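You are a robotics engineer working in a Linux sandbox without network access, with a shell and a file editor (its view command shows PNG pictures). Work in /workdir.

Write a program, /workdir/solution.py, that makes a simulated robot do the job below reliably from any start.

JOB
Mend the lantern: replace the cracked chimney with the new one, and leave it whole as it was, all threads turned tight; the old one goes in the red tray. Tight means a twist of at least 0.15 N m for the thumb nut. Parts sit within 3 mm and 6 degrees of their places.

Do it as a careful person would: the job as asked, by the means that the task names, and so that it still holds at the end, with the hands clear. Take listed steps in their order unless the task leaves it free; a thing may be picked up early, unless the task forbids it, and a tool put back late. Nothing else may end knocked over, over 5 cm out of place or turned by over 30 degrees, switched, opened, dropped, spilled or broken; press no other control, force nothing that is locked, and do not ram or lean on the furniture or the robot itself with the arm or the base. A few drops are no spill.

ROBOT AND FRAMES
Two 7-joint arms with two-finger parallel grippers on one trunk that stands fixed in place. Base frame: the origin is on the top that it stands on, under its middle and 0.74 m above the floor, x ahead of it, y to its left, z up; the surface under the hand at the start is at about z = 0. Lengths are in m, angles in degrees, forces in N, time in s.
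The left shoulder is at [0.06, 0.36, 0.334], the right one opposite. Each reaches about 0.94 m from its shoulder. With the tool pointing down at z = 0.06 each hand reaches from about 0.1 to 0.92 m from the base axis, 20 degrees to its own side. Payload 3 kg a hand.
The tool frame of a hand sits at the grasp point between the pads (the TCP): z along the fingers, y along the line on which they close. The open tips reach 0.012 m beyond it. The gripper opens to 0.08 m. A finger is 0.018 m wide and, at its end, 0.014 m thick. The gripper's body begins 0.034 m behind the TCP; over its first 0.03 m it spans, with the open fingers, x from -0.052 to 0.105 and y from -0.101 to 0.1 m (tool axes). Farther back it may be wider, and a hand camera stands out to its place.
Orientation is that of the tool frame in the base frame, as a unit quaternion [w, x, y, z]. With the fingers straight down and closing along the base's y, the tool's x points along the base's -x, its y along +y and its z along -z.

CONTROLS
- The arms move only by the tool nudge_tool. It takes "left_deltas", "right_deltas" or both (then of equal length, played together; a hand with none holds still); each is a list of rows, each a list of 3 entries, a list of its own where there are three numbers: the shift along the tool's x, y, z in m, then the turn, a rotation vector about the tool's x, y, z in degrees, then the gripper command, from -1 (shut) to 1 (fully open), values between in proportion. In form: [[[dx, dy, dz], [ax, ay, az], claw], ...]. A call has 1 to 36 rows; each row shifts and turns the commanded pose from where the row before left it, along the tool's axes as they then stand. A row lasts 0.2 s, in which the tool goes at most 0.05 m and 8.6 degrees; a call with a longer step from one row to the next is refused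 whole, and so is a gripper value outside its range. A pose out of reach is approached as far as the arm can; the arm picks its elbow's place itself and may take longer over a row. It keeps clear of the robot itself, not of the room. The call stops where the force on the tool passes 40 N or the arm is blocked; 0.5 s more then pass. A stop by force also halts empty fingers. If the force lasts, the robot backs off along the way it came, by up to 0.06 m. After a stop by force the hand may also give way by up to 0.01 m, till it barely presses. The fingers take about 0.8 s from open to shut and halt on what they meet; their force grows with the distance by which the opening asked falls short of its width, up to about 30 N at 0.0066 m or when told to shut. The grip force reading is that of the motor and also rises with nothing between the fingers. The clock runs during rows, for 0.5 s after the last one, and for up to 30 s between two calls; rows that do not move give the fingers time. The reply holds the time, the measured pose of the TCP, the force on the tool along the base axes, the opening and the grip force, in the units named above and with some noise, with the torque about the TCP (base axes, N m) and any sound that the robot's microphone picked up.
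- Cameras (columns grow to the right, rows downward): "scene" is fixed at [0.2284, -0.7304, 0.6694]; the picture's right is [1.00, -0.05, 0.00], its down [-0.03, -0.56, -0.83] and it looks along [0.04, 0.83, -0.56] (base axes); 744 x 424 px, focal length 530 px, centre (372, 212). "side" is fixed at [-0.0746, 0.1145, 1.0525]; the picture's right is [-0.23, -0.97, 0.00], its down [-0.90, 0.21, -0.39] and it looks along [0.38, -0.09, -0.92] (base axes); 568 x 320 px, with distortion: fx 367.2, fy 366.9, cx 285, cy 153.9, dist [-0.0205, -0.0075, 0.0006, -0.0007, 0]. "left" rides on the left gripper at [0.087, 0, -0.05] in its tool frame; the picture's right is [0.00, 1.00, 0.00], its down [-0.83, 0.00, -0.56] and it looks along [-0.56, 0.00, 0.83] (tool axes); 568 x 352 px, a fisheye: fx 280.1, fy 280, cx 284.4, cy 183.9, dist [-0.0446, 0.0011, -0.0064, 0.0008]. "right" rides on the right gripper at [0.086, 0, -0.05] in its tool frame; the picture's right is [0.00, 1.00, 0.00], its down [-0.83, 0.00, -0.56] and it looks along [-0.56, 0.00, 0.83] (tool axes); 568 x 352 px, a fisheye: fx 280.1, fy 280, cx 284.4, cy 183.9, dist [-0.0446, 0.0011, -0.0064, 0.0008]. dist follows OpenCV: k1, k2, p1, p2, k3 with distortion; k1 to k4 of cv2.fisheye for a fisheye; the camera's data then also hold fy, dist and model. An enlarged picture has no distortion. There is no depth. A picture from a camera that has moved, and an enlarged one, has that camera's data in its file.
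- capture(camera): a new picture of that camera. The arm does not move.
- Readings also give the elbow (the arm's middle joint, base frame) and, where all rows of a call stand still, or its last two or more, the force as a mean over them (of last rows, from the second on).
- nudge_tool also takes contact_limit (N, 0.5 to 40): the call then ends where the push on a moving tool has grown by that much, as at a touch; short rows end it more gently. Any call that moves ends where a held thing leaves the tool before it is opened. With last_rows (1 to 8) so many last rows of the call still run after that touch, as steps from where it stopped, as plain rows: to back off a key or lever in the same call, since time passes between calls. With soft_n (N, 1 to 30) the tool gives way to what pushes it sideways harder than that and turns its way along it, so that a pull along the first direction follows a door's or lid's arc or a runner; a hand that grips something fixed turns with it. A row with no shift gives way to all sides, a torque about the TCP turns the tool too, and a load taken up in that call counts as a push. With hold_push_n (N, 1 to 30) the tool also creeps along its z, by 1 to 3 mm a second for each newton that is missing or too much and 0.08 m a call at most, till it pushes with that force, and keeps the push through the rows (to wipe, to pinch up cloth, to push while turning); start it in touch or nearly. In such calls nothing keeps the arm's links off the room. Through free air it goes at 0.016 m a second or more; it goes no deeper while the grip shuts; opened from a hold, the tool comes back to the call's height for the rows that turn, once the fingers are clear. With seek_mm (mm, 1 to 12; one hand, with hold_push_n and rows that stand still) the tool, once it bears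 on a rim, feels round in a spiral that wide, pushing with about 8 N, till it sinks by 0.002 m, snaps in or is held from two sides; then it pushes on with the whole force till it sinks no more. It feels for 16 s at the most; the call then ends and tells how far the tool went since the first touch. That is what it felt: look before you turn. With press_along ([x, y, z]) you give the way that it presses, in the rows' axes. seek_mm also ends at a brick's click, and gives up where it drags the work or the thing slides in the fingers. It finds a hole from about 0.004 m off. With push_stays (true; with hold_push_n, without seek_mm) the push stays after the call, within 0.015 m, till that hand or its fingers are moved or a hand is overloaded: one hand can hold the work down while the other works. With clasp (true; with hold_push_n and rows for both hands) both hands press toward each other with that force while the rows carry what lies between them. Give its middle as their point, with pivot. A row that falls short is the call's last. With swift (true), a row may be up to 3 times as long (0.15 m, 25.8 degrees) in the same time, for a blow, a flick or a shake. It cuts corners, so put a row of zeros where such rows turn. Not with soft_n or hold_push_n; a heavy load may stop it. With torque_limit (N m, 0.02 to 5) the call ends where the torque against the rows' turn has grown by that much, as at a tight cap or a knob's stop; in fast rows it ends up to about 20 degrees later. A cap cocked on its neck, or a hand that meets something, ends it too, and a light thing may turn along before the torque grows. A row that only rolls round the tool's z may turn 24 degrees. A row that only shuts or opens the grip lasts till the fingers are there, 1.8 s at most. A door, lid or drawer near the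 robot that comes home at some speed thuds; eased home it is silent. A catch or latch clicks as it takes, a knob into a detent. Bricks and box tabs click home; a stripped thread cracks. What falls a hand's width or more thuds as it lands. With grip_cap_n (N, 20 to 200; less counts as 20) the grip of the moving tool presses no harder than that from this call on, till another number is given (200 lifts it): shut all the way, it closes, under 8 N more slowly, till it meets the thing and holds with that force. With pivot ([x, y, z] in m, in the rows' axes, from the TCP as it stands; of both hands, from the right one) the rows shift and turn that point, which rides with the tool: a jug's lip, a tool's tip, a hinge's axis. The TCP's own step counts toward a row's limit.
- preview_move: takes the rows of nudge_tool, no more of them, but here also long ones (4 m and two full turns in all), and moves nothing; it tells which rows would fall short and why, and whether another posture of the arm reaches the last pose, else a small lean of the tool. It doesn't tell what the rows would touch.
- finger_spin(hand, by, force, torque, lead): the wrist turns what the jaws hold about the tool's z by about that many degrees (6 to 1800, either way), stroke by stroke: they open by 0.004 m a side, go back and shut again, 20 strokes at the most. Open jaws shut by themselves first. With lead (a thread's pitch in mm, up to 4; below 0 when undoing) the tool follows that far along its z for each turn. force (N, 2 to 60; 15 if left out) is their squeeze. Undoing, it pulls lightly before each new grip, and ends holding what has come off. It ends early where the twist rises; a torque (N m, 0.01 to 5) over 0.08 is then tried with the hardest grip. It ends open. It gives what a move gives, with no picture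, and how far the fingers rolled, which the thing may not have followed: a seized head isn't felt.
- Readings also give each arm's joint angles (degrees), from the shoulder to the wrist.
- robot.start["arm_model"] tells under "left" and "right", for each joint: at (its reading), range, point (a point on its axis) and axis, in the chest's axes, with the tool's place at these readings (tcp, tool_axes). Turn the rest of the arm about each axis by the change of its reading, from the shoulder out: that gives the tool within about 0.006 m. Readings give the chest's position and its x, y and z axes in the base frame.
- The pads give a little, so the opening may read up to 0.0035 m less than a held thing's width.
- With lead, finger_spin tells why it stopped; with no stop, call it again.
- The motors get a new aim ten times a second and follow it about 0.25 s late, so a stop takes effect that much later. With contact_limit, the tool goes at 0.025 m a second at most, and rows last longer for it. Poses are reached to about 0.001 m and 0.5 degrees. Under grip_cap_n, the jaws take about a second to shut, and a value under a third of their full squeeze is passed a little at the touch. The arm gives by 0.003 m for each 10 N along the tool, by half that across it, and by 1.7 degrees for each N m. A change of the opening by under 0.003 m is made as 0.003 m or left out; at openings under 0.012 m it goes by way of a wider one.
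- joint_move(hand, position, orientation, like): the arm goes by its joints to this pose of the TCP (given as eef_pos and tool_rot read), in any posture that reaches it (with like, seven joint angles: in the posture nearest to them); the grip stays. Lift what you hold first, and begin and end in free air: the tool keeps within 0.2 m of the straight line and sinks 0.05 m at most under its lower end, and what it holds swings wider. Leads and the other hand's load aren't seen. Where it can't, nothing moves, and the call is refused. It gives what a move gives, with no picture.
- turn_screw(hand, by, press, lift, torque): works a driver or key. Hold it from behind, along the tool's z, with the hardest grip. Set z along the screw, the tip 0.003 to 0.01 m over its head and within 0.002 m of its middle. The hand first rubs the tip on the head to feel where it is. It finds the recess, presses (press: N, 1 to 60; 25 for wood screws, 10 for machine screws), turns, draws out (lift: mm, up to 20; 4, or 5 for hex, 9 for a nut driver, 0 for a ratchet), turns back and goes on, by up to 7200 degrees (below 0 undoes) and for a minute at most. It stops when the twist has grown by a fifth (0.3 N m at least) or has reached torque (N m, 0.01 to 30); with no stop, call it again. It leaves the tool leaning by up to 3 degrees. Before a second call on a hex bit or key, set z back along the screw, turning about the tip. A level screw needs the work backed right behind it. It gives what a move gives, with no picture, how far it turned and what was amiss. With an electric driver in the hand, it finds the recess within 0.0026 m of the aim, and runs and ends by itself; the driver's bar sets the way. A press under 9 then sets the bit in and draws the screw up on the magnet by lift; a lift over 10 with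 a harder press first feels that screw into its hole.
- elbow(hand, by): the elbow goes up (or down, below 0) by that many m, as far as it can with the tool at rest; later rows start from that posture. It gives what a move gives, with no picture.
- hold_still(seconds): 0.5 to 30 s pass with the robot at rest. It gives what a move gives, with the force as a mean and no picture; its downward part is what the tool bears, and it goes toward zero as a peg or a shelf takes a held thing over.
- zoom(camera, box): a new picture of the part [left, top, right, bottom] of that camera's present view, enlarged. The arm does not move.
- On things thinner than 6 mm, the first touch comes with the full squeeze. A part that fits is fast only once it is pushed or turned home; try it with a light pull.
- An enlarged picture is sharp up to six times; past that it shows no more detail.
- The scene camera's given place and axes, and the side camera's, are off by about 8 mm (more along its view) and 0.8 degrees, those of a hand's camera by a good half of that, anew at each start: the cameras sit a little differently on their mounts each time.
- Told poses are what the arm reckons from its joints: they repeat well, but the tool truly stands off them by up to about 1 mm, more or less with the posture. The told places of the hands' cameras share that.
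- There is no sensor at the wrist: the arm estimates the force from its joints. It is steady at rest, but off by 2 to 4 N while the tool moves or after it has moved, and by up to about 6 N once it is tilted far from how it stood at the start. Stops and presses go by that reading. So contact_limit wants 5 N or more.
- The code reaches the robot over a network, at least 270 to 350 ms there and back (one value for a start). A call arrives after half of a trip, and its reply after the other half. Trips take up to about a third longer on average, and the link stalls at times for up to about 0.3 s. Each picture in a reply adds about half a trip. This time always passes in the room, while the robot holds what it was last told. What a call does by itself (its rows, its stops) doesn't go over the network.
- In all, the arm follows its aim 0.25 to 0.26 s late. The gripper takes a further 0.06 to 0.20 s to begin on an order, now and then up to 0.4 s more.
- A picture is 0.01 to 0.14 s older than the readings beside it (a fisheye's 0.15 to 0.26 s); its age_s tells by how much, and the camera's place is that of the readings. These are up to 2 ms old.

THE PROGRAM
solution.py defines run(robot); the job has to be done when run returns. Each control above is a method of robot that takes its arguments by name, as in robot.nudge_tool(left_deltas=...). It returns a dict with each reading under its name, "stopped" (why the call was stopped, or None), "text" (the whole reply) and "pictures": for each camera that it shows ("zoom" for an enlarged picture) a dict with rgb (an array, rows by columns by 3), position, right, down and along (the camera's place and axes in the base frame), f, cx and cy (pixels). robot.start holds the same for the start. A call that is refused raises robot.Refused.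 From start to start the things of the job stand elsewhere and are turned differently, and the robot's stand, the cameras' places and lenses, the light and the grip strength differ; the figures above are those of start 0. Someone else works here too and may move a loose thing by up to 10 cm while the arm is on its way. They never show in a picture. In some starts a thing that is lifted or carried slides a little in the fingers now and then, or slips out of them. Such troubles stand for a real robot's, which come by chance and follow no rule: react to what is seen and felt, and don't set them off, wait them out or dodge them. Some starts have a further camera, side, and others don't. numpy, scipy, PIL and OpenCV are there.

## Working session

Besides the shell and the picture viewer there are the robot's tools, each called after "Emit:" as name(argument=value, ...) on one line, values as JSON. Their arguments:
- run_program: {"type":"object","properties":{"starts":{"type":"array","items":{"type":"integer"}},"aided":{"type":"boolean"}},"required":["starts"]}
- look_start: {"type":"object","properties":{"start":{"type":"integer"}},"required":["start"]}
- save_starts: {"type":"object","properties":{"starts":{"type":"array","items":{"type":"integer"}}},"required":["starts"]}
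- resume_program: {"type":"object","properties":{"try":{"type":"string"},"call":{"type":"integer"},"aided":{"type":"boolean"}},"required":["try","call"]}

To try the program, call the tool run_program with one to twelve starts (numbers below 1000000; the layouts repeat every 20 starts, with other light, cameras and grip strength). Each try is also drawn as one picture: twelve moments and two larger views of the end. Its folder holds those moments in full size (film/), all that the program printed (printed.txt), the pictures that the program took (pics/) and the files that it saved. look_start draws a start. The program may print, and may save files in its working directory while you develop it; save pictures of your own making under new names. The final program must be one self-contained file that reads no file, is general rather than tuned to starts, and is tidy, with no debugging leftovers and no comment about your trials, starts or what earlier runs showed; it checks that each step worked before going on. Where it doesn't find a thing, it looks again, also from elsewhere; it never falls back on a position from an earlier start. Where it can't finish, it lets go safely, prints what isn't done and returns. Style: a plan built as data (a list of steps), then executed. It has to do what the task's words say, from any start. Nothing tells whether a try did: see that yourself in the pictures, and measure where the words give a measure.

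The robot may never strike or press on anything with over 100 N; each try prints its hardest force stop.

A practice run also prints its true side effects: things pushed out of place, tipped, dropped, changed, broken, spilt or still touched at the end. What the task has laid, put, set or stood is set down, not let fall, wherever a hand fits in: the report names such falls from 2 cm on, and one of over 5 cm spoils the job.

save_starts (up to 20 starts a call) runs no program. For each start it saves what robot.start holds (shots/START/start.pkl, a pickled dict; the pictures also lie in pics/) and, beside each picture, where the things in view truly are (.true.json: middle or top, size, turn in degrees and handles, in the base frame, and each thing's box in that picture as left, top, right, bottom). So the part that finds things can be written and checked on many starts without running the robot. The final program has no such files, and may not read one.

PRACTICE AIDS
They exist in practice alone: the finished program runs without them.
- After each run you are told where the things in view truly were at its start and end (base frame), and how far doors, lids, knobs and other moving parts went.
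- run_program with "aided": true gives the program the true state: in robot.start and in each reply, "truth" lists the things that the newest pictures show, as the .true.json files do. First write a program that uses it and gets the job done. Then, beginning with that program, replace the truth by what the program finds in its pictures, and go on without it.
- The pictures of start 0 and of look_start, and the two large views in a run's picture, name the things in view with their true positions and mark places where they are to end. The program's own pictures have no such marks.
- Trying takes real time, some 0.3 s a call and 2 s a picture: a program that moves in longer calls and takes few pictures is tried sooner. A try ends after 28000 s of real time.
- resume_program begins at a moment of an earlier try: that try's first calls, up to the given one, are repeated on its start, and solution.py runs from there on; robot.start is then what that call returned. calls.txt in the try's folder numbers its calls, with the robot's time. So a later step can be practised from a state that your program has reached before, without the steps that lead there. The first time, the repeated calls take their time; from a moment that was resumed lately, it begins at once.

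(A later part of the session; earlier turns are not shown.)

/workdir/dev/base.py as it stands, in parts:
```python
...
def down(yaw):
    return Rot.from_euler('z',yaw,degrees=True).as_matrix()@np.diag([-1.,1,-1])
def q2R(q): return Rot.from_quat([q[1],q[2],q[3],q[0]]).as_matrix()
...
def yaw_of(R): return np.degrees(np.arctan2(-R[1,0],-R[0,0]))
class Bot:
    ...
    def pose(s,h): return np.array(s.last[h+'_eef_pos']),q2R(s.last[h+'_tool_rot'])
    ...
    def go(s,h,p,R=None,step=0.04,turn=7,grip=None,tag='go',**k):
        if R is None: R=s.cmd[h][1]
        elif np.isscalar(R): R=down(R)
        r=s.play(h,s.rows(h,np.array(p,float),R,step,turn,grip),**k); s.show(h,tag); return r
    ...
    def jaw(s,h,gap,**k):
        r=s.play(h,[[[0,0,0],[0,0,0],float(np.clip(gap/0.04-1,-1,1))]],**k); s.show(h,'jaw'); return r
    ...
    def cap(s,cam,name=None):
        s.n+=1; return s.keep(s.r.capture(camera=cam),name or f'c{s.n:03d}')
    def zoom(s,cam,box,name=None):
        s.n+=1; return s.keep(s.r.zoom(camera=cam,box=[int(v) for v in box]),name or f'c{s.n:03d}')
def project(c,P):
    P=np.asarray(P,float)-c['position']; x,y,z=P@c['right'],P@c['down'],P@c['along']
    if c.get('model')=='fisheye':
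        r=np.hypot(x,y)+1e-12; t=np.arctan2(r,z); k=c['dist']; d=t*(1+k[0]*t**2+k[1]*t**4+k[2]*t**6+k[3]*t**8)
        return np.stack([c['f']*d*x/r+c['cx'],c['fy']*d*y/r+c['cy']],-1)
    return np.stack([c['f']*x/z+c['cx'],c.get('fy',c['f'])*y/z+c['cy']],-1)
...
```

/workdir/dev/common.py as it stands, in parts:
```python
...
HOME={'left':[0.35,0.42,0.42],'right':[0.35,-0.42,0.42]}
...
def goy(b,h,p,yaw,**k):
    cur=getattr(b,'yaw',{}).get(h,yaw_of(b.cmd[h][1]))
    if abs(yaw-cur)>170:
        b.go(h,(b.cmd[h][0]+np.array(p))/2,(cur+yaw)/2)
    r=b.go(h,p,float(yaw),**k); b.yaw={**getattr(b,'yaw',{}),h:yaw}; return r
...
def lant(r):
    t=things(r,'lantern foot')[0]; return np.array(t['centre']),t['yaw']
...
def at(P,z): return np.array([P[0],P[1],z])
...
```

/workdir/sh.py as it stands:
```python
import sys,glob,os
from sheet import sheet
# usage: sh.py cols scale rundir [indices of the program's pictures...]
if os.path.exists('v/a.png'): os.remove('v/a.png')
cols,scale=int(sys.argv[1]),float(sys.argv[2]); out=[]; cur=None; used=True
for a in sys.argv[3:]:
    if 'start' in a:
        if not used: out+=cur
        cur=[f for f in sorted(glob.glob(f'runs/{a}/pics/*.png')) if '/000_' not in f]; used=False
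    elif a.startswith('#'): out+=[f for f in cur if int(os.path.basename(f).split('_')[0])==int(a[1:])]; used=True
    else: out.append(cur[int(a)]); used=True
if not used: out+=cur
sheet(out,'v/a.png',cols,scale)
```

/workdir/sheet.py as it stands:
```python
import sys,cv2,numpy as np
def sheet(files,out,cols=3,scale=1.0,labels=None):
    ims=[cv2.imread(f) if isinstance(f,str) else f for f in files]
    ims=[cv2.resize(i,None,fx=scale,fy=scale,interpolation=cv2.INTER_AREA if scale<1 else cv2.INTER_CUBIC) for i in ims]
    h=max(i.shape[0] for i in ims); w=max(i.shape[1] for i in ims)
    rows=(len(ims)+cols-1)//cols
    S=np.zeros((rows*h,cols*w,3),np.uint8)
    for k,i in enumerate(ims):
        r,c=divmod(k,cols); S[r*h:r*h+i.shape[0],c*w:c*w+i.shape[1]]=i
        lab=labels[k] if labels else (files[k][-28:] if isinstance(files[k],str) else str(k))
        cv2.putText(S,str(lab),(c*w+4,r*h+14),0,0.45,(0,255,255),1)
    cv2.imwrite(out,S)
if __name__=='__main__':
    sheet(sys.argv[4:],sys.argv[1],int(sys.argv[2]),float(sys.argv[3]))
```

Emit:
run_program(starts=[1], aided=true)

```text
start 1: the program ran to its end; ended at 298 s after 91 calls; force stops 0; side effects: none; picture: runs/014_start1/film.png
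truly, at the start (base frame, m): lantern foot middle [0.403, 0.014, 0.077], turned 72.0 degrees; new chimney middle [0.4, 0.274, 0.067], turned 94.0 degrees; lantern hood middle [0.403, 0.014, 0.179], turned 72.0 degrees; thumb nut middle [0.385, -0.039, 0.153], turned 72.0 degrees; thumb nut middle [0.42, 0.067, 0.153], turned 72.0 degrees; cracked chimney middle [0.403, 0.014, 0.08], turned 72.0 degrees; red tray top [0.415, -0.243, 0.005], turned 91.0 degrees; spares tray middle [0.432, 0.247, 0.006], turned 94.0 degrees; red tray middle [0.415, -0.243, 0.015], turned 91.0 degrees
truly, at the end (base frame, m): lantern foot middle [0.401, 0.014, 0.077], turned 70.0 degrees; new chimney middle [0.4, 0.274, 0.067], turned 94.0 degrees; lantern hood middle [0.401, 0.014, 0.179], turned 70.0 degrees; thumb nut middle [0.58, 0.119, 0.007], turned 47.0 degrees; thumb nut middle [0.581, -0.1, 0.007], turned -134.0 degrees; cracked chimney middle [0.401, 0.014, 0.08], turned 70.0 degrees; red tray top [0.415, -0.243, 0.005], turned 91.0 degrees; blender jug middle [0.16, -0.775, 0.438], turned 90.0 degrees; blender speed dial middle [0.252, -0.8, 0.27], turned to 0.0 degrees (shut 0.0, open 120.0); breakfast plate middle [0.405, -0.78, 0.196], turned 180.0 degrees
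truly, parts that move: blender speed dial turns from 0 (shut) to 120 (open) degrees: 0 at the start, 0 to 0 on the way, 0 at the end
3.1 cmd=-153.0 F=[-0.6, -0.7, 0.4] Tz=-0.09 gap=0.0326 gf=0.0  foot [0.403, 0.015, 0.077] y72.0 |  nut [0.386, -0.038, 0.156] y-107.0
strokes 12 t=209.5 p=[ 0.3853 -0.0379  0.1638] yaw=-153.2 cmd=-153.0 F=[-1.1, -0.5, -1.4] Tz=-0.07 gap=0.0317 gf=0.0  foot [0.403, 0.015, 0.077] y72.0 |  nut [0.385, -0.038, 0.156] y74.0
strokes 14 t=218.7 p=[ 0.3845 -0.0382  0.1642] yaw=-153.0 cmd=-153.0 F=[-0.2, -1.1, 0.2] Tz=-0.13 gap=0.0317 gf=0.2  foot [0.402, 0.015, 0.077] y71.0 |  nut [0.384, -0.038, 0.157] y-106.0
strokes 16 t=227.6 p=[ 0.3839 -0.0381  0.1651] yaw=-153.2 cmd=-153.0 F=[0.2, 0.1, 0.9] Tz=-0.3 gap=0.0326 gf=0.0  foot [0.402, 0.015, 0.077] y71.0 |  nut [0.383, -0.038, 0.157] y73.0
strokes 18 t=236.8 p=[ 0.3819 -0.0384  0.1647] yaw=-152.8 cmd=-153.0 F=[-0.4, -0.9, -0.3] Tz=-0.2 gap=0.0317 gf=0.1  foot [0.401, 0.014, 0.077] y70.0 |  nut [0.382, -0.038, 0.158] y-106.0
strokes 20 t=245.5 p=[ 0.3814 -0.0382  0.1658] yaw=-152.9 cmd=-153.0 F=[0.0, -0.6, 1.0] Tz=-0.09 gap=0.0317 gf=0.1  foot [0.401, 0.014, 0.077] y70.0 |  nut [0.382, -0.038, 0.158] y74.0
strokes 22 t=254.7 p=[ 0.3812 -0.0382  0.1656] yaw=-152.8 cmd=-153.0 F=[-1.5, -0.4, -0.2] Tz=-0.08 gap=0.0317 gf=0.0  foot [0.401, 0.014, 0.077] y70.0 |  nut [0.382, -0.038, 0.159] y-106.0
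strokes 24 t=263.6 p=[ 0.3815 -0.038   0.167 ] yaw=-152.9 cmd=-153.0 F=[-0.7, -0.5, 0.0] Tz=0.04 gap=0.0317 gf=0.0  foot [0.401, 0.014, 0.077] y70.0 |  nut [0.382, -0.038, 0.159] y75.0
strokes 26 t=272.4 p=[ 0.3813 -0.0383  0.1675] yaw=-152.9 cmd=-153.0 F=[-0.9, -0.3, 1.8] Tz=-0.16 gap=0.0317 gf=0.0  foot [0.401, 0.014, 0.077] y70.0 |  nut [0.382, -0.038, 0.159] y-105.0
grip t=275.4 p=[ 0.3814 -0.0384  0.1666] yaw=-152.9 cmd=-153.0 F=[-0.6, -0.7, 1.6] Tz=-0.07 gap=0.0227 gf=36.2  foot [0.401, 0.014, 0.077] y70.0 |  nut [0.382, -0.038, 0.159] y-105.0
lift t=277.3 p=[ 0.381  -0.0383  0.1796] yaw=-152.9 cmd=-153.0 F=[-0.5, -0.2, -0.8] Tz=-0.21 gap=0.0227 gf=35.7  foot [0.401, 0.014, 0.077] y70.0 |  nut [0.381, -0.038, 0.172] y-105.0
down t=289.0 p=[0.5798 0.1192 0.0145] yaw=0.1 cmd=0.0 F=[-2.4, -0.7, 5.5] Tz=0.05 gap=0.0227 gf=35.5   nut [0.579, 0.119, 0.007] y47.0
       lantern foot [0.401, 0.014, 0.077] 70.0 0 [0.0, 0.153]
       new chimney [0.4, 0.274, 0.067] 94.0 0 [0.005, 0.128]
       lantern hood [0.401, 0.014, 0.179] 70.0 0 [0.142, 0.216]
       thumb nut [0.58, 0.119, 0.007] 47.0 0 [0.0, 0.014]
       thumb nut [0.581, -0.1, 0.007] -134.0 0 [0.0, 0.014]
       cracked chimney [0.401, 0.014, 0.08] 70.0 0 [0.018, 0.141]
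```

```bash
cd /workdir; cut -c1-220 runs/014_start1/printed.txt | head -18; tail -2 runs/014_start1/calls.txt; python3 sh.py 4 0.7 014_start1
```

```text
at nut t=9.1 p=[0.4192 0.0673 0.1609] yaw=27.1 cmd=27.0 F=[3.4, -1.4, 0.8] Tz=-0.2 gap=0.0317 gf=0.0  foot [0.403, 0.014, 0.077] y72.0 |  nut [0.42, 0.067, 0.153] y72.0
strokes 2 t=17.7 p=[0.4196 0.0669 0.1614] yaw=26.8 cmd=27.0 F=[2.0, -1.3, -1.3] Tz=-0.15 gap=0.0326 gf=0.0  foot [0.403, 0.015, 0.077] y71.0 |  nut [0.421, 0.068, 0.153] y-108.0
strokes 4 t=26.6 p=[0.4206 0.0685 0.1617] yaw=26.9 cmd=27.0 F=[1.8, -1.1, 0.5] Tz=-0.01 gap=0.0326 gf=0.1  foot [0.403, 0.015, 0.077] y71.0 |  nut [0.421, 0.068, 0.154] y72.0
strokes 6 t=35.5 p=[0.4208 0.0687 0.1625] yaw=26.8 cmd=27.0 F=[1.2, -1.9, -0.5] Tz=-0.22 gap=0.0326 gf=0.0  foot [0.403, 0.015, 0.077] y71.0 |  nut [0.421, 0.068, 0.154] y-107.0
strokes 8 t=44.4 p=[0.4207 0.0685 0.1626] yaw=27.0 cmd=27.0 F=[1.4, -1.4, -0.4] Tz=-0.16 gap=0.0326 gf=0.0  foot [0.403, 0.015, 0.077] y71.0 |  nut [0.421, 0.068, 0.155] y73.0
strokes 10 t=53.3 p=[0.421  0.0684 0.1635] yaw=27.0 cmd=27.0 F=[1.5, -2.0, -0.3] Tz=-0.09 gap=0.0326 gf=0.0  foot [0.403, 0.015, 0.077] y71.0 |  nut [0.421, 0.068, 0.156] y-107.0
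strokes 12 t=62.1 p=[0.4208 0.0681 0.1648] yaw=27.3 cmd=27.0 F=[1.0, -0.9, 0.8] Tz=-0.07 gap=0.0326 gf=0.1  foot [0.403, 0.015, 0.077] y71.0 |  nut [0.421, 0.068, 0.156] y73.0
strokes 14 t=71.0 p=[0.4207 0.0682 0.1651] yaw=27.2 cmd=27.0 F=[0.0, -0.9, -0.5] Tz=-0.04 gap=0.0326 gf=0.0  foot [0.403, 0.015, 0.077] y71.0 |  nut [0.421, 0.068, 0.157] y-106.0
strokes 16 t=80.2 p=[0.4207 0.0687 0.1655] yaw=27.2 cmd=27.0 F=[2.0, -0.2, 0.1] Tz=-0.14 gap=0.0326 gf=0.0  foot [0.403, 0.015, 0.077] y71.0 |  nut [0.421, 0.068, 0.157] y73.0
strokes 18 t=89.2 p=[0.4206 0.0685 0.1652] yaw=26.9 cmd=27.0 F=[1.8, -1.1, -1.2] Tz=-0.08 gap=0.0326 gf=0.0  foot [0.403, 0.015, 0.077] y71.0 |  nut [0.421, 0.068, 0.158] y-107.0
strokes 20 t=98.1 p=[0.421  0.0678 0.1665] yaw=26.9 cmd=27.0 F=[1.4, 0.0, -1.0] Tz=-0.01 gap=0.0317 gf=0.1  foot [0.403, 0.015, 0.077] y71.0 |  nut [0.421, 0.068, 0.158] y74.0
strokes 22 t=106.8 p=[0.4209 0.068  0.1663] yaw=27.1 cmd=27.0 F=[0.5, -0.1, -0.9] Tz=-0.04 gap=0.0317 gf=0.0  foot [0.404, 0.015, 0.077] y71.0 |  nut [0.422, 0.068, 0.159] y-106.0
strokes 24 t=116.1 p=[0.4214 0.0682 0.167 ] yaw=26.9 cmd=27.0 F=[1.9, 1.0, -0.7] Tz=-0.18 gap=0.0326 gf=0.1  foot [0.404, 0.015, 0.077] y71.0 |  nut [0.422, 0.068, 0.159] y74.0
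strokes 26 t=125.0 p=[0.4214 0.0682 0.1678] yaw=26.8 cmd=27.0 F=[1.4, -2.0, -1.1] Tz=-0.24 gap=0.0317 gf=0.0  foot [0.404, 0.015, 0.077] y71.0 |  nut [0.422, 0.068, 0.159] y-107.0
grip t=127.8 p=[0.4215 0.0683 0.1678] yaw=26.8 cmd=27.0 F=[1.4, -1.8, -1.1] Tz=-0.24 gap=0.0227 gf=35.8  foot [0.404, 0.015, 0.077] y71.0 |  nut [0.422, 0.068, 0.159] y-107.0
lift t=129.6 p=[0.4218 0.0682 0.1804] yaw=26.8 cmd=27.0 F=[1.9, -0.4, -2.7] Tz=-0.2 gap=0.0227 gf=35.6  foot [0.404, 0.015, 0.077] y71.0 |  nut [0.423, 0.068, 0.172] y-107.0
down t=138.4 p=[ 0.5803 -0.0996  0.0156] yaw=-0.0 cmd=-0.0 F=[0.4, -0.6, 0.7] Tz=-0.1 gap=0.0227 gf=36.0 stopped in row 7 (right hand): the force on the tool changed  nut [0.581, -0.1, 0.007] y-134.0
at nut t=156.7 p=[ 0.3854 -0.0381  0.1611] yaw=-153.2 cmd=-153.0 F=[0.3, -0.6, 0.9] Tz=0.14 gap=0.032 gf=0.1  foot [0.404, 0.015, 0.077] y71.0 |  nut [0.386, -0.038, 0.153] y71.0
90 294.6 s nudge_tool
91 297.6 s nudge_tool
```

View /workdir/v/a.png

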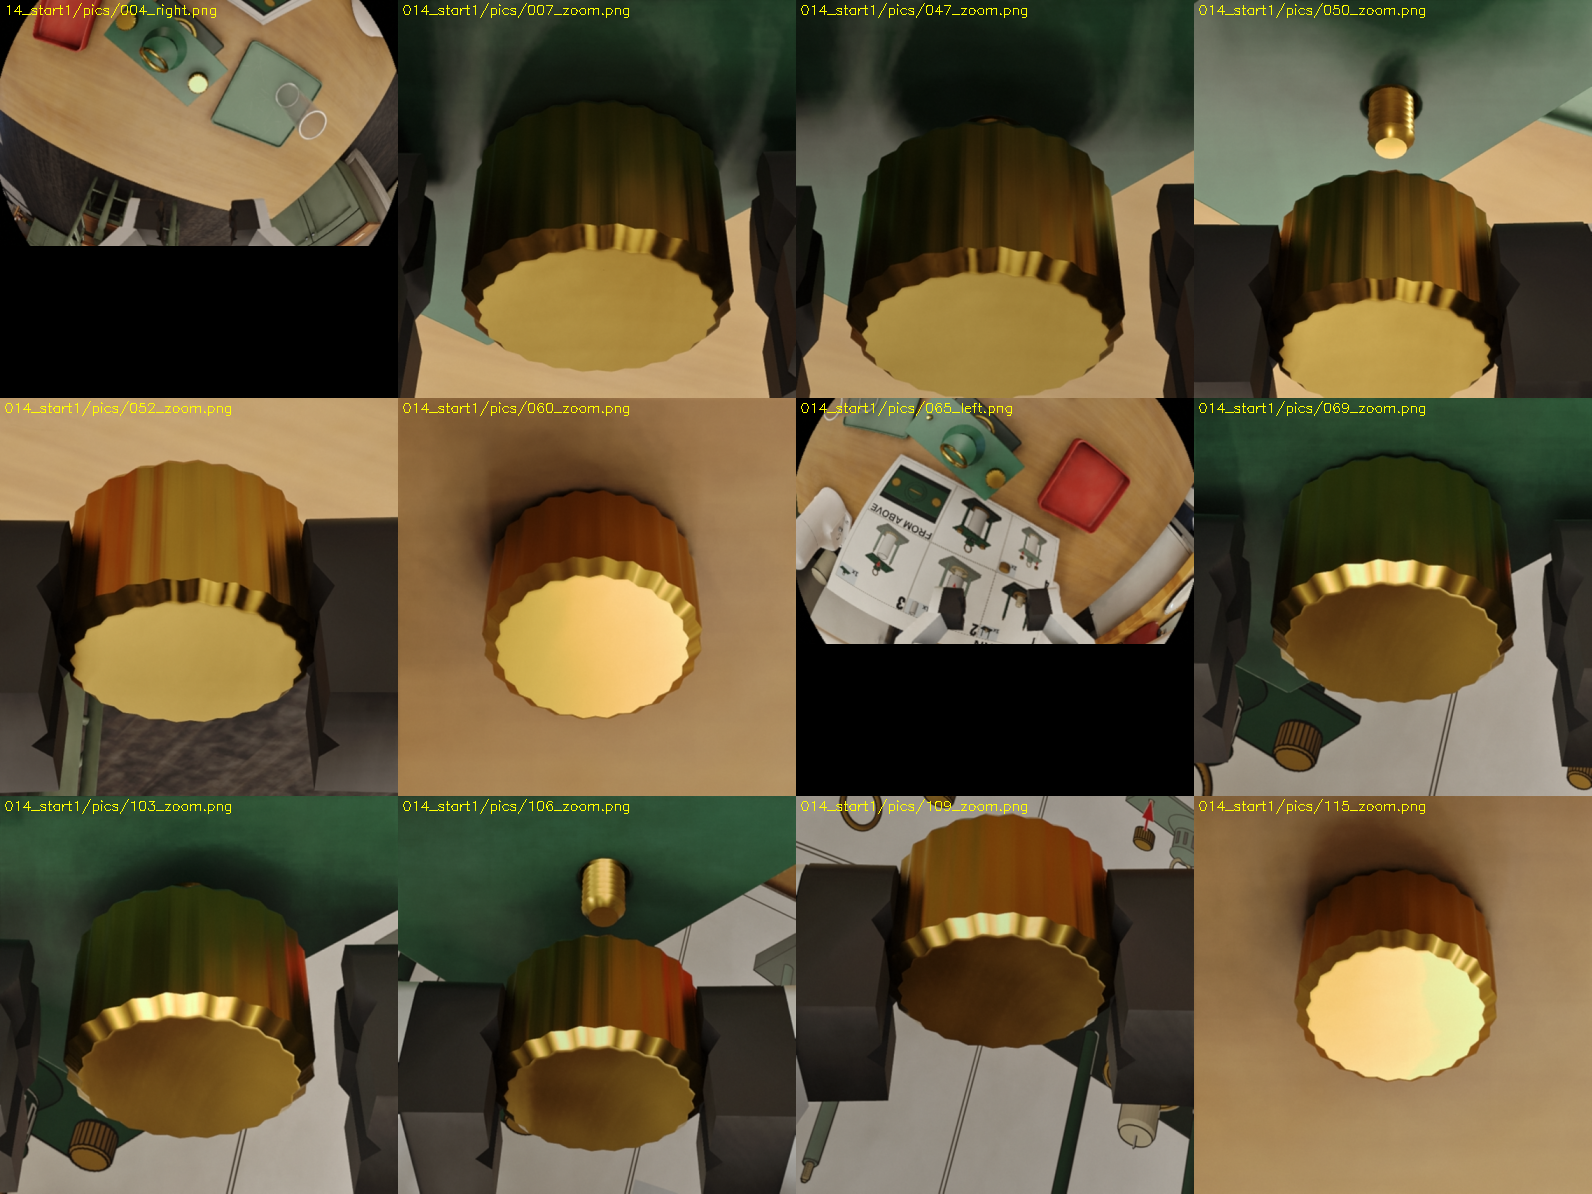

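```bash
cd /workdir && ls && ls dev runs && cat dev/base.py && cat dev/common.py && cat dev/e1.py
```

```text
dev
pics
runs
sh.py
sheet.py
shots
solution.py
start0
tab.py
v
dev:
base.py
common.py
e1.py

runs:
002_start9
003_start9
004_start1
004_start4
005_start4
006_start4
007_start4
008_start4
009_start4
010_start4
011_start4
012_start1
013_start1
014_start1
import numpy as np, cv2, pickle, os
from scipy.spatial.transform import Rotation as Rot
np.set_printoptions(precision=4,suppress=True,linewidth=200)
def down(yaw):
    return Rot.from_euler('z',yaw,degrees=True).as_matrix()@np.diag([-1.,1,-1])
def q2R(q): return Rot.from_quat([q[1],q[2],q[3],q[0]]).as_matrix()
def R2q(R):
    x,y,z,w=Rot.from_matrix(R).as_quat(); return [w,x,y,z]
def yaw_of(R): return np.degrees(np.arctan2(-R[1,0],-R[0,0]))
class Bot:
    def __init__(s,robot):
        s.r=robot; s.last=robot.start; s.grip={h:float(np.clip(robot.start[h+'_finger_gap']/0.04-1,-1,1)) for h in('left','right')}; s.n=0; s.cmd={h:s.pose(h) for h in('left','right')}
    def up(s,r):
        if 'left_eef_pos' in r: s.last=r
        return r
    def pose(s,h): return np.array(s.last[h+'_eef_pos']),q2R(s.last[h+'_tool_rot'])
    def show(s,h,tag=''):
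        r=s.last; p,R=s.pose(h)
        print(f"{tag:10s} t={r['t']} {h} p={p} yaw={yaw_of(R):.1f} z={R[:2,2]} F={r[h+'_ft_force']} T={r[h+'_wrist_torque']} gap={r[h+'_finger_gap']} gf={r[h+'_finger_force']} stop={str(r['stopped'])[:70]}",{k:v for k,v in r.items() if not k.startswith(('left_','right_','chest','head','truth','pict','text','stopped','arm_m')) and k!='t' and 'allow' not in k} or '')
    def rows(s,h,p1,R1,step=0.04,turn=7,grip=None,frm=None):
        p0,R0=frm or s.cmd[h]; g=s.grip[h] if grip is None else grip
        rv=Rot.from_matrix(R0.T@R1).as_rotvec(degrees=True)
        n=max(1,int(np.ceil(max(np.linalg.norm(p1-p0)/step,np.linalg.norm(rv)/turn))))
        out=[];R=R0;p=p0
        for i in range(1,n+1):
            d=np.round(R.T@(p0+(p1-p0)*i/n-p),4); a=np.round(Rot.from_matrix(R.T@R0@Rot.from_rotvec(rv*i/n,degrees=True).as_matrix()).as_rotvec(degrees=True),1)
            out.append([d.tolist(),a.tolist(),round(g,2)]); p=p+R@d; R=R@Rot.from_rotvec(a,degrees=True).as_matrix()
        return out
    def play(s,h,rows,**k):
        for i in range(0,len(rows),36):
            r=s.up(s.r.nudge_tool(**{h+'_deltas':rows[i:i+36]},**k))
            s.grip[h]=rows[i:i+36][-1][2]
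            p,R=s.cmd[h]
            for d,a,_ in rows[i:i+36]: p=p+R@np.array(d); R=R@Rot.from_rotvec(a,degrees=True).as_matrix()
            s.cmd[h]=(p,R)
            if r['stopped'] or 'hold_push_n' in k or 'soft_n' in k:
                pm,Rm=s.pose(h); s.cmd[h]=(np.array([p[0],p[1],pm[2]]) if 'soft_n' not in k and 'seek_mm' not in k else pm,down(yaw_of(Rm)) if abs(yaw_of(Rm)-yaw_of(R))>1 else R)
            if r['stopped']: break
        return r
    def go(s,h,p,R=None,step=0.04,turn=7,grip=None,tag='go',**k):
        if R is None: R=s.cmd[h][1]
        elif np.isscalar(R): R=down(R)
        r=s.play(h,s.rows(h,np.array(p,float),R,step,turn,grip),**k); s.show(h,tag); return r
    def spin(s,h,**k):
        r=s.up(s.r.finger_spin(hand=h,**k)); p,R=s.pose(h); s.cmd[h]=(p,down(yaw_of(R))); s.grip[h]=r[h+'_finger_gap']/0.04-1; s.show(h,f'spin {k}'); return r
    def jaw(s,h,gap,**k):
        r=s.play(h,[[[0,0,0],[0,0,0],float(np.clip(gap/0.04-1,-1,1))]],**k); s.show(h,'jaw'); return r
    def keep(s,r,name):
        pic=list(r['pictures'].values())[0]
        pickle.dump(dict(pic=pic,state={k:v for k,v in s.last.items() if k!='pictures'},truth=r.get('truth')),open(f'{name}.pkl','wb')); return pic
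    def cap(s,cam,name=None):
        s.n+=1; return s.keep(s.r.capture(camera=cam),name or f'c{s.n:03d}')
    def zoom(s,cam,box,name=None):
        s.n+=1; return s.keep(s.r.zoom(camera=cam,box=[int(v) for v in box]),name or f'c{s.n:03d}')
def project(c,P):
    P=np.asarray(P,float)-c['position']; x,y,z=P@c['right'],P@c['down'],P@c['along']
    if c.get('model')=='fisheye':
        r=np.hypot(x,y)+1e-12; t=np.arctan2(r,z); k=c['dist']; d=t*(1+k[0]*t**2+k[1]*t**4+k[2]*t**6+k[3]*t**8)
        return np.stack([c['f']*d*x/r+c['cx'],c['fy']*d*y/r+c['cy']],-1)
    return np.stack([c['f']*x/z+c['cx'],c.get('fy',c['f'])*y/z+c['cy']],-1)
def things(r,name): return [t for t in r['truth'] if t['name']==name and 'centre' in t]
def truth(r):
    for t in r['truth']:
        if 'yaw' in t and 'centre' in t and any(k in t['name'] for k in ('nut','chimney','foot','hood')): print('      ',t['name'],t['centre'],t['yaw'],t['tilt'],t['foot_top_z'])

def zoom_at(b,cam,P,half,name=None):
    if cam in('left','right'):
        p,R=b.pose(cam); c=dict(b.r.start['pictures'][cam]); p0=np.array(b.r.start[cam+'_eef_pos']); R0=q2R(b.r.start[cam+'_tool_rot'])
        D=R@R0.T; c['position']=p+D@(c['position']-p0)
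        for k in('right','down','along'): c[k]=D@c[k]
    else: c=b.r.start['pictures'][cam]
    u=project(c,P); H,W=c['rgb'].shape[:2]
    u=np.clip(u,[half,half],[W-half,H-half])
    return b.zoom(cam,[u[0]-half,u[1]-half,u[0]+half,u[1]+half],name)

def brief(r,names=('thumb nut','lantern foot')):
    print('        ',' | '.join(f"{t['name'][-5:]} {t['centre']} y{t['yaw']} t{t['tilt']}" for t in r['truth'] if t['name'] in names and 'centre' in t))

def short(b,h,tag=''):
    r=b.last; p,R=b.pose(h)
    print(f"{tag} t={r['t']} p={p} yaw={yaw_of(R):.1f} cmd={yaw_of(b.cmd[h][1]):.1f} F={r[h+'_ft_force']} Tz={r[h+'_wrist_torque'][2]} gap={r[h+'_finger_gap']} gf={r[h+'_finger_force']} {str(r['stopped'] or '')[:60]}",' | '.join(f"{t['name'][-4:]} {t['centre']} y{t['yaw']}"+(f" TILT{t['tilt']}" if t['tilt'] else '') for t in r.get('truth',[]) if t['name'] in ('thumb nut','lantern foot') and 'centre' in t and np.hypot(*(np.array(t['centre'])-p)[:2])<0.08))
Z=[0,0,0]; O=-0.25; C=-1
HOME={'left':[0.35,0.42,0.42],'right':[0.35,-0.42,0.42]}
def wrap(a): return (a+180)%360-180
def goy(b,h,p,yaw,**k):
    cur=getattr(b,'yaw',{}).get(h,yaw_of(b.cmd[h][1]))
    if abs(yaw-cur)>170:
        b.go(h,(b.cmd[h][0]+np.array(p))/2,(cur+yaw)/2)
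    r=b.go(h,p,float(yaw),**k); b.yaw={**getattr(b,'yaw',{}),h:yaw}; return r
def strokes(b,h,n,sgn):
    for i in range(0,n,3):
        rows=[]
        for k in range(i,min(n,i+3)):
            lead=(0.0002,0.0003)[k%2]*sgn
            rows+=[[Z,Z,C],[[0,0,lead],[0,0,22.5*sgn],C]]+[[Z,[0,0,22.5*sgn],C]]*3+[[Z,Z,O]]+[[Z,[0,0,-22.5*sgn],O]]*4
        b.play(h,rows); short(b,h,f'strokes {k+1}')
def lant(r):
    t=things(r,'lantern foot')[0]; return np.array(t['centre']),t['yaw']
def unit(a): return np.array([np.cos(np.radians(a)),np.sin(np.radians(a)),0])
def at(P,z): return np.array([P[0],P[1],z])
O=-0.2
def nearest(b,h,name='thumb nut'):
    return min(things(b.last,name),key=lambda t:np.hypot(*(np.array(t['centre'])-b.cmd[h][0])[:2]))
def stroke(sg):
    P=lambda g:[[Z,Z,g]]
    return P(C)+[[[0,0,0.0002*sg],[0,0,18*sg],C]]+[[Z,[0,0,18*sg],C]]*4+P(C)*2+P(O)+[[Z,[0,0,-22.5*sg],O]]*4+P(O)*2
def strokes(b,h,n,sg,psi):
    for i in range(0,n,2):
        b.play(h,stroke(sg)*2); short(b,h,f'strokes {i+2}')
        c=nearest(b,h)['centre']; goy(b,h,at(c,c[2]+0.008),psi+45*sg)
def run(robot):
    b=Bot(robot); b.show=lambda *a:0
    L,yaw=lant(robot.start)
    park={'right':[0.58,-0.10],'left':[0.58,0.12]}
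    b.go('left',HOME['left'],0)
    for h,psi in (('right',yaw),('left',yaw-180)):
        N=L+0.056*unit(psi)
        goy(b,h,at(N,0.33),psi-45,grip=O); b.cap(h)
        N=np.array(nearest(b,h)['centre'])
        goy(b,h,at(N,0.19),psi-45); goy(b,h,at(N,0.161),psi-45,step=0.006); short(b,h,'at nut')
        zoom_at(b,h,at(N,0.155),50)
        strokes(b,h,26,-1,psi)
        zoom_at(b,h,at(N,0.16),50)
        b.play(h,[[Z,Z,C]]); short(b,h,'grip'); N=b.cmd[h][0]
        b.go(h,at(N,0.18),step=0.003,contact_limit=6); short(b,h,'lift')
        zoom_at(b,h,at(N,0.165),60)
        b.go(h,at(N,0.26)); zoom_at(b,h,b.pose(h)[0],50)
        goy(b,h,at(park[h],0.26),0); b.go(h,at(park[h],0.03)); b.go(h,at(park[h],0.012),step=0.003,contact_limit=5); short(b,h,'down')
        b.jaw(h,0.05); b.go(h,at(park[h],0.06)); zoom_at(b,h,at(park[h],0.01),50)
        b.go(h,at(park[h],0.33)); goy(b,h,HOME[h],0)
    truth(b.last)
```

```bash
cd /workdir && cat sh.py sheet.py tab.py; cat shots/1/pics/*scene.true.json | head -120; tail -30 runs/014_start1/calls.txt
```

```text
import sys,glob,os
from sheet import sheet
# usage: sh.py cols scale rundir [indices of the program's pictures...]
if os.path.exists('v/a.png'): os.remove('v/a.png')
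cols,scale=int(sys.argv[1]),float(sys.argv[2]); out=[]; cur=None; used=True
for a in sys.argv[3:]:
    if 'start' in a:
        if not used: out+=cur
        cur=[f for f in sorted(glob.glob(f'runs/{a}/pics/*.png')) if '/000_' not in f]; used=False
    elif a.startswith('#'): out+=[f for f in cur if int(os.path.basename(f).split('_')[0])==int(a[1:])]; used=True
    else: out.append(cur[int(a)]); used=True
if not used: out+=cur
sheet(out,'v/a.png',cols,scale)
import sys,cv2,numpy as np
def sheet(files,out,cols=3,scale=1.0,labels=None):
    ims=[cv2.imread(f) if isinstance(f,str) else f for f in files]
    ims=[cv2.resize(i,None,fx=scale,fy=scale,interpolation=cv2.INTER_AREA if scale<1 else cv2.INTER_CUBIC) for i in ims]
    h=max(i.shape[0] for i in ims); w=max(i.shape[1] for i in ims)
    rows=(len(ims)+cols-1)//cols
    S=np.zeros((rows*h,cols*w,3),np.uint8)
    for k,i in enumerate(ims):
        r,c=divmod(k,cols); S[r*h:r*h+i.shape[0],c*w:c*w+i.shape[1]]=i
        lab=labels[k] if labels else (files[k][-28:] if isinstance(files[k],str) else str(k))
        cv2.putText(S,str(lab),(c*w+4,r*h+14),0,0.45,(0,255,255),1)
    cv2.imwrite(out,S)
if __name__=='__main__':
    sheet(sys.argv[4:],sys.argv[1],int(sys.argv[2]),float(sys.argv[3]))
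import json,pickle,glob,sys
for s in range(20):
    th={}
    import os
    for f in sorted(glob.glob(f'shots/{s}/pics/*.true.json')):
        for t in json.load(open(f))['things']:
            if 'centre' in t: th[(t['name'],tuple(t['centre']))]=t
    d=pickle.load(open(f'shots/{s}/start.pkl','rb'))
    print('==',s,list(d['pictures']),d['left_eef_pos'],d['right_eef_pos'],d['chest position'], d['arm_model']['left']['point'][0])
    for k,t in sorted(th.items()): print('   ',t['name'].ljust(16),t['centre'],t['size'],t['yaw'],t['tilt'],t['foot_top_z'])
{"time_s": 0.0, "things": [{"name": "lantern foot", "centre": [0.403, 0.014, 0.077], "size": [0.15, 0.1, 0.153], "yaw": 72.0, "tilt": 0, "foot_top_z": [0.0, 0.153], "box": [381, 243, 446, 300]}, {"name": "new chimney", "centre": [0.4, 0.274, 0.067], "size": [0.058, 0.057, 0.123], "yaw": 94.0, "tilt": 0, "foot_top_z": [0.005, 0.128], "box": [485, 283, 523, 351]}, {"name": "lantern hood", "centre": [0.403, 0.014, 0.179], "size": [0.144, 0.07, 0.074], "yaw": 72.0, "tilt": 0, "foot_top_z": [0.142, 0.216], "box": [387, 196, 444, 247]}, {"name": "thumb nut", "centre": [0.385, -0.039, 0.153], "size": [0.024, 0.024, 0.014], "yaw": 72.0, "tilt": 0, "foot_top_z": [0.146, 0.16], "box": [399, 203, 410, 213]}, {"name": "thumb nut", "centre": [0.42, 0.067, 0.153], "size": [0.024, 0.024, 0.014], "yaw": 72.0, "tilt": 0, "foot_top_z": [0.146, 0.16], "box": [419, 230, 431, 241]}, {"name": "cracked chimney", "centre": [0.403, 0.014, 0.08], "size": [0.058, 0.057, 0.123], "yaw": 72.0, "tilt": 0, "foot_top_z": [0.018, 0.141], "box": [399, 232, 422, 277]}, {"name": "red tray", "top": [0.415, -0.243, 0.005], "size": [0.156, 0.156], "yaw": 91.0}, {"name": "spares tray", "centre": [0.432, 0.247, 0.006], "size": [0.2, 0.2, 0.011], "yaw": 94.0, "tilt":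 0, "foot_top_z": [0.0, 0.011], "box": [409, 292, 548, 395]}, {"name": "red tray", "centre": [0.415, -0.243, 0.015], "size": [0.17, 0.17, 0.03], "yaw": 91.0, "tilt": 0, "foot_top_z": [0.0, 0.03], "box": [297, 196, 386, 254]}]}62 209.5 s nudge_tool
63 210.5 s nudge_tool
64 218.7 s nudge_tool
65 219.8 s nudge_tool
66 227.6 s nudge_tool
67 228.7 s nudge_tool
68 236.8 s nudge_tool
69 237.8 s nudge_tool
70 245.5 s nudge_tool
71 246.6 s nudge_tool
72 254.7 s nudge_tool
73 255.7 s nudge_tool
74 263.6 s nudge_tool
75 264.6 s nudge_tool
76 272.4 s nudge_tool
77 273.5 s nudge_tool
78 273.8 s zoom
79 275.4 s nudge_tool
80 277.3 s nudge_tool
81 277.6 s zoom
82 279.0 s nudge_tool
83 279.4 s zoom
84 284.8 s nudge_tool
85 286.8 s nudge_tool
86 289.0 s nudge_tool
87 290.5 s nudge_tool
88 291.9 s nudge_tool
89 292.2 s zoom
90 294.6 s nudge_tool
91 297.6 s nudge_tool
```

View /workdir/start0/pics/000_scene.png

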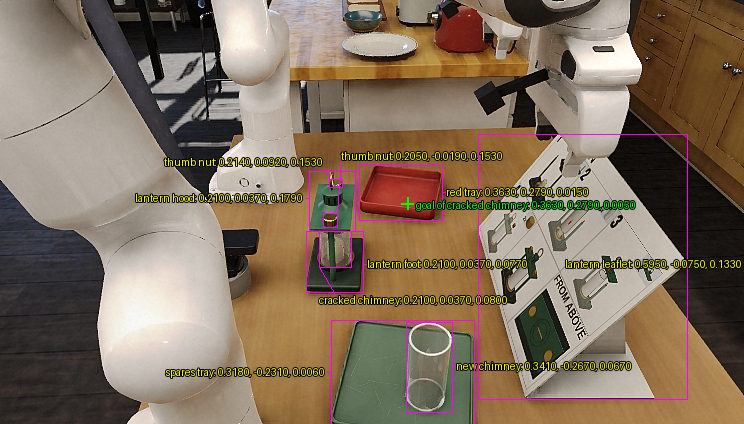

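```bash
cd /workdir && ls runs/014_start1 runs/014_start1/film runs/014_start1/pics; ls pics
```

```text
runs/014_start1:
c001.pkl
c002.pkl
c003.pkl
c004.pkl
c005.pkl
c006.pkl
c007.pkl
c008.pkl
c009.pkl
c010.pkl
c011.pkl
c012.pkl
calls.txt
film
film.png
pics
printed.txt
solution.py

runs/014_start1/film:
00_0s.png
01_27s.png
02_44s.png
03_71s.png
04_89s.png
05_116s.png
06_132s.png
07_157s.png
08_175s.png
09_228s.png
10_264s.png
11_298s.png

runs/014_start1/pics:
000_left.json
000_left.png
000_right.json
000_right.png
000_scene.json
000_scene.png
000_side.json
000_side.png
004_right.json
004_right.png
007_zoom.json
007_zoom.png
047_zoom.json
047_zoom.png
050_zoom.json
050_zoom.png
052_zoom.json
052_zoom.png
060_zoom.json
060_zoom.png
065_left.json
065_left.png
069_zoom.json
069_zoom.png
103_zoom.json
103_zoom.png
106_zoom.json
106_zoom.png
109_zoom.json
109_zoom.png
115_zoom.json
115_zoom.png
```

```bash
cd /workdir && cat >> dev/common.py <<'EOF'
def resumed(robot,start):
    b=Bot(robot); s=pickle.load(open(f'/workdir/shots/{start}/start.pkl','rb')); b.s0=s; return b
def zoom_at(b,cam,P,half,name=None):
    s=getattr(b,'s0',None) or b.r.start
    if cam in('left','right'):
        p,R=b.pose(cam); c=dict(s['pictures'][cam]); p0=np.array(s[cam+'_eef_pos']); R0=q2R(s[cam+'_tool_rot'])
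        D=R@R0.T; c['position']=p+D@(c['position']-p0)
        for k in('right','down','along'): c[k]=D@c[k]
    else: c=s['pictures'][cam]
    u=project(c,P); H,W=c['rgb'].shape[:2]
    u=np.clip(u,[half,half],[W-half,H-half])
    return b.zoom(cam,[u[0]-half,u[1]-half,u[0]+half,u[1]+half],name)
def tell(b,h,tag,names=('lantern foot','lantern hood')):
    r=b.last; p,R=b.pose(h)
    print(f"{tag} t={r['t']} p={p} yaw={yaw_of(R):.1f} F={r[h+'_ft_force']} T={r[h+'_wrist_torque']} gap={r[h+'_finger_gap']} gf={r[h+'_finger_force']} {str(r['stopped'] or '')[:60]}",{k:v for k,v in r.items() if 'sound' in k or 'heard' in k} or '')
    print('        ',' | '.join(f"{t['name']} {t['centre']} y{t['yaw']} t{t['tilt']}" for t in r.get('truth',[]) if t['name'] in names and 'centre' in t))
EOF
cat > dev/e2.py <<'EOF'
def run(robot):
    b=resumed(robot,1); b.show=lambda *a:0
    for h in HOME: b.cmd[h]=(np.array(HOME[h]),down(0))
    print({k:v for k,v in robot.start.items() if k not in('pictures','arm_model')})
    b.cap('scene'); r=robot.capture(camera='scene')
    L,yaw=lant(r); h='right'
    goy(b,h,at(L,0.33),yaw,grip=-0.4); b.cap(h); zoom_at(b,h,at(L,0.17),100)
    goy(b,h,at(L,0.26),yaw); b.cap(h); zoom_at(b,h,at(L,0.2),60)
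    goy(b,h,at(L,0.207),yaw,step=0.01); tell(b,h,'at ring'); b.cap(h)
    b.jaw(h,0); tell(b,h,'grip'); b.cap(h)
    b.go(h,at(L,0.215),step=0.002); tell(b,h,'lift')
    b.go(h,at(L,0.24),step=0.005); tell(b,h,'lift'); b.cap(h); zoom_at(b,'scene',at(L,0.14),50)
    b.go(h,at(L,0.30)); tell(b,h,'lift'); b.cap(h); zoom_at(b,'scene',at(L,0.17),60)
    P=[0.70,0.0]
    goy(b,h,at(P,0.30),0); tell(b,h,'carry'); b.go(h,at(P,0.10)); tell(b,h,'low')
    b.go(h,at(P,0.055),step=0.003,contact_limit=5); tell(b,h,'down'); b.cap(h)
    b.jaw(h,0.03); tell(b,h,'open'); b.go(h,at(P,0.2)); b.cap(h); tell(b,h,'up')
    b.go(h,at(P,0.33))
    N=('lantern foot','cracked chimney','new chimney')
    goy(b,h,at(L,0.30),yaw,grip=1); b.cap(h); tell(b,h,'over',N)
    goy(b,h,at(L,0.22),yaw,grip=1); b.cap(h); zoom_at(b,h,at(L,0.14),100)
    b.go(h,at(L,0.125),step=0.01); tell(b,h,'at chimney',N); b.cap(h)
    b.jaw(h,0.0,grip_cap_n=20); tell(b,h,'grip',N)
    b.go(h,at(L,0.14),step=0.002); tell(b,h,'lift',N)
    b.go(h,at(L,0.30),step=0.02); tell(b,h,'lift',N); b.cap(h); zoom_at(b,'scene',at(L,0.17),80)
    T=[0.415,-0.243]
    goy(b,h,at(T,0.30),0); tell(b,h,'carry',N); b.go(h,at(T,0.13)); b.cap(h)
    b.go(h,at(T,0.10),step=0.003,contact_limit=5); tell(b,h,'down',N)
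    b.jaw(h,0.08); b.go(h,at(T,0.3)); tell(b,h,'up',N); b.cap(h)
    goy(b,h,at(L,0.30),yaw); b.cap(h); zoom_at(b,h,at(L,0.05),80)
    goy(b,h,HOME[h],0); tell(b,h,'home',N)
EOF
cat dev/base.py dev/common.py dev/e2.py > solution.py
```

```text
(no output)
```

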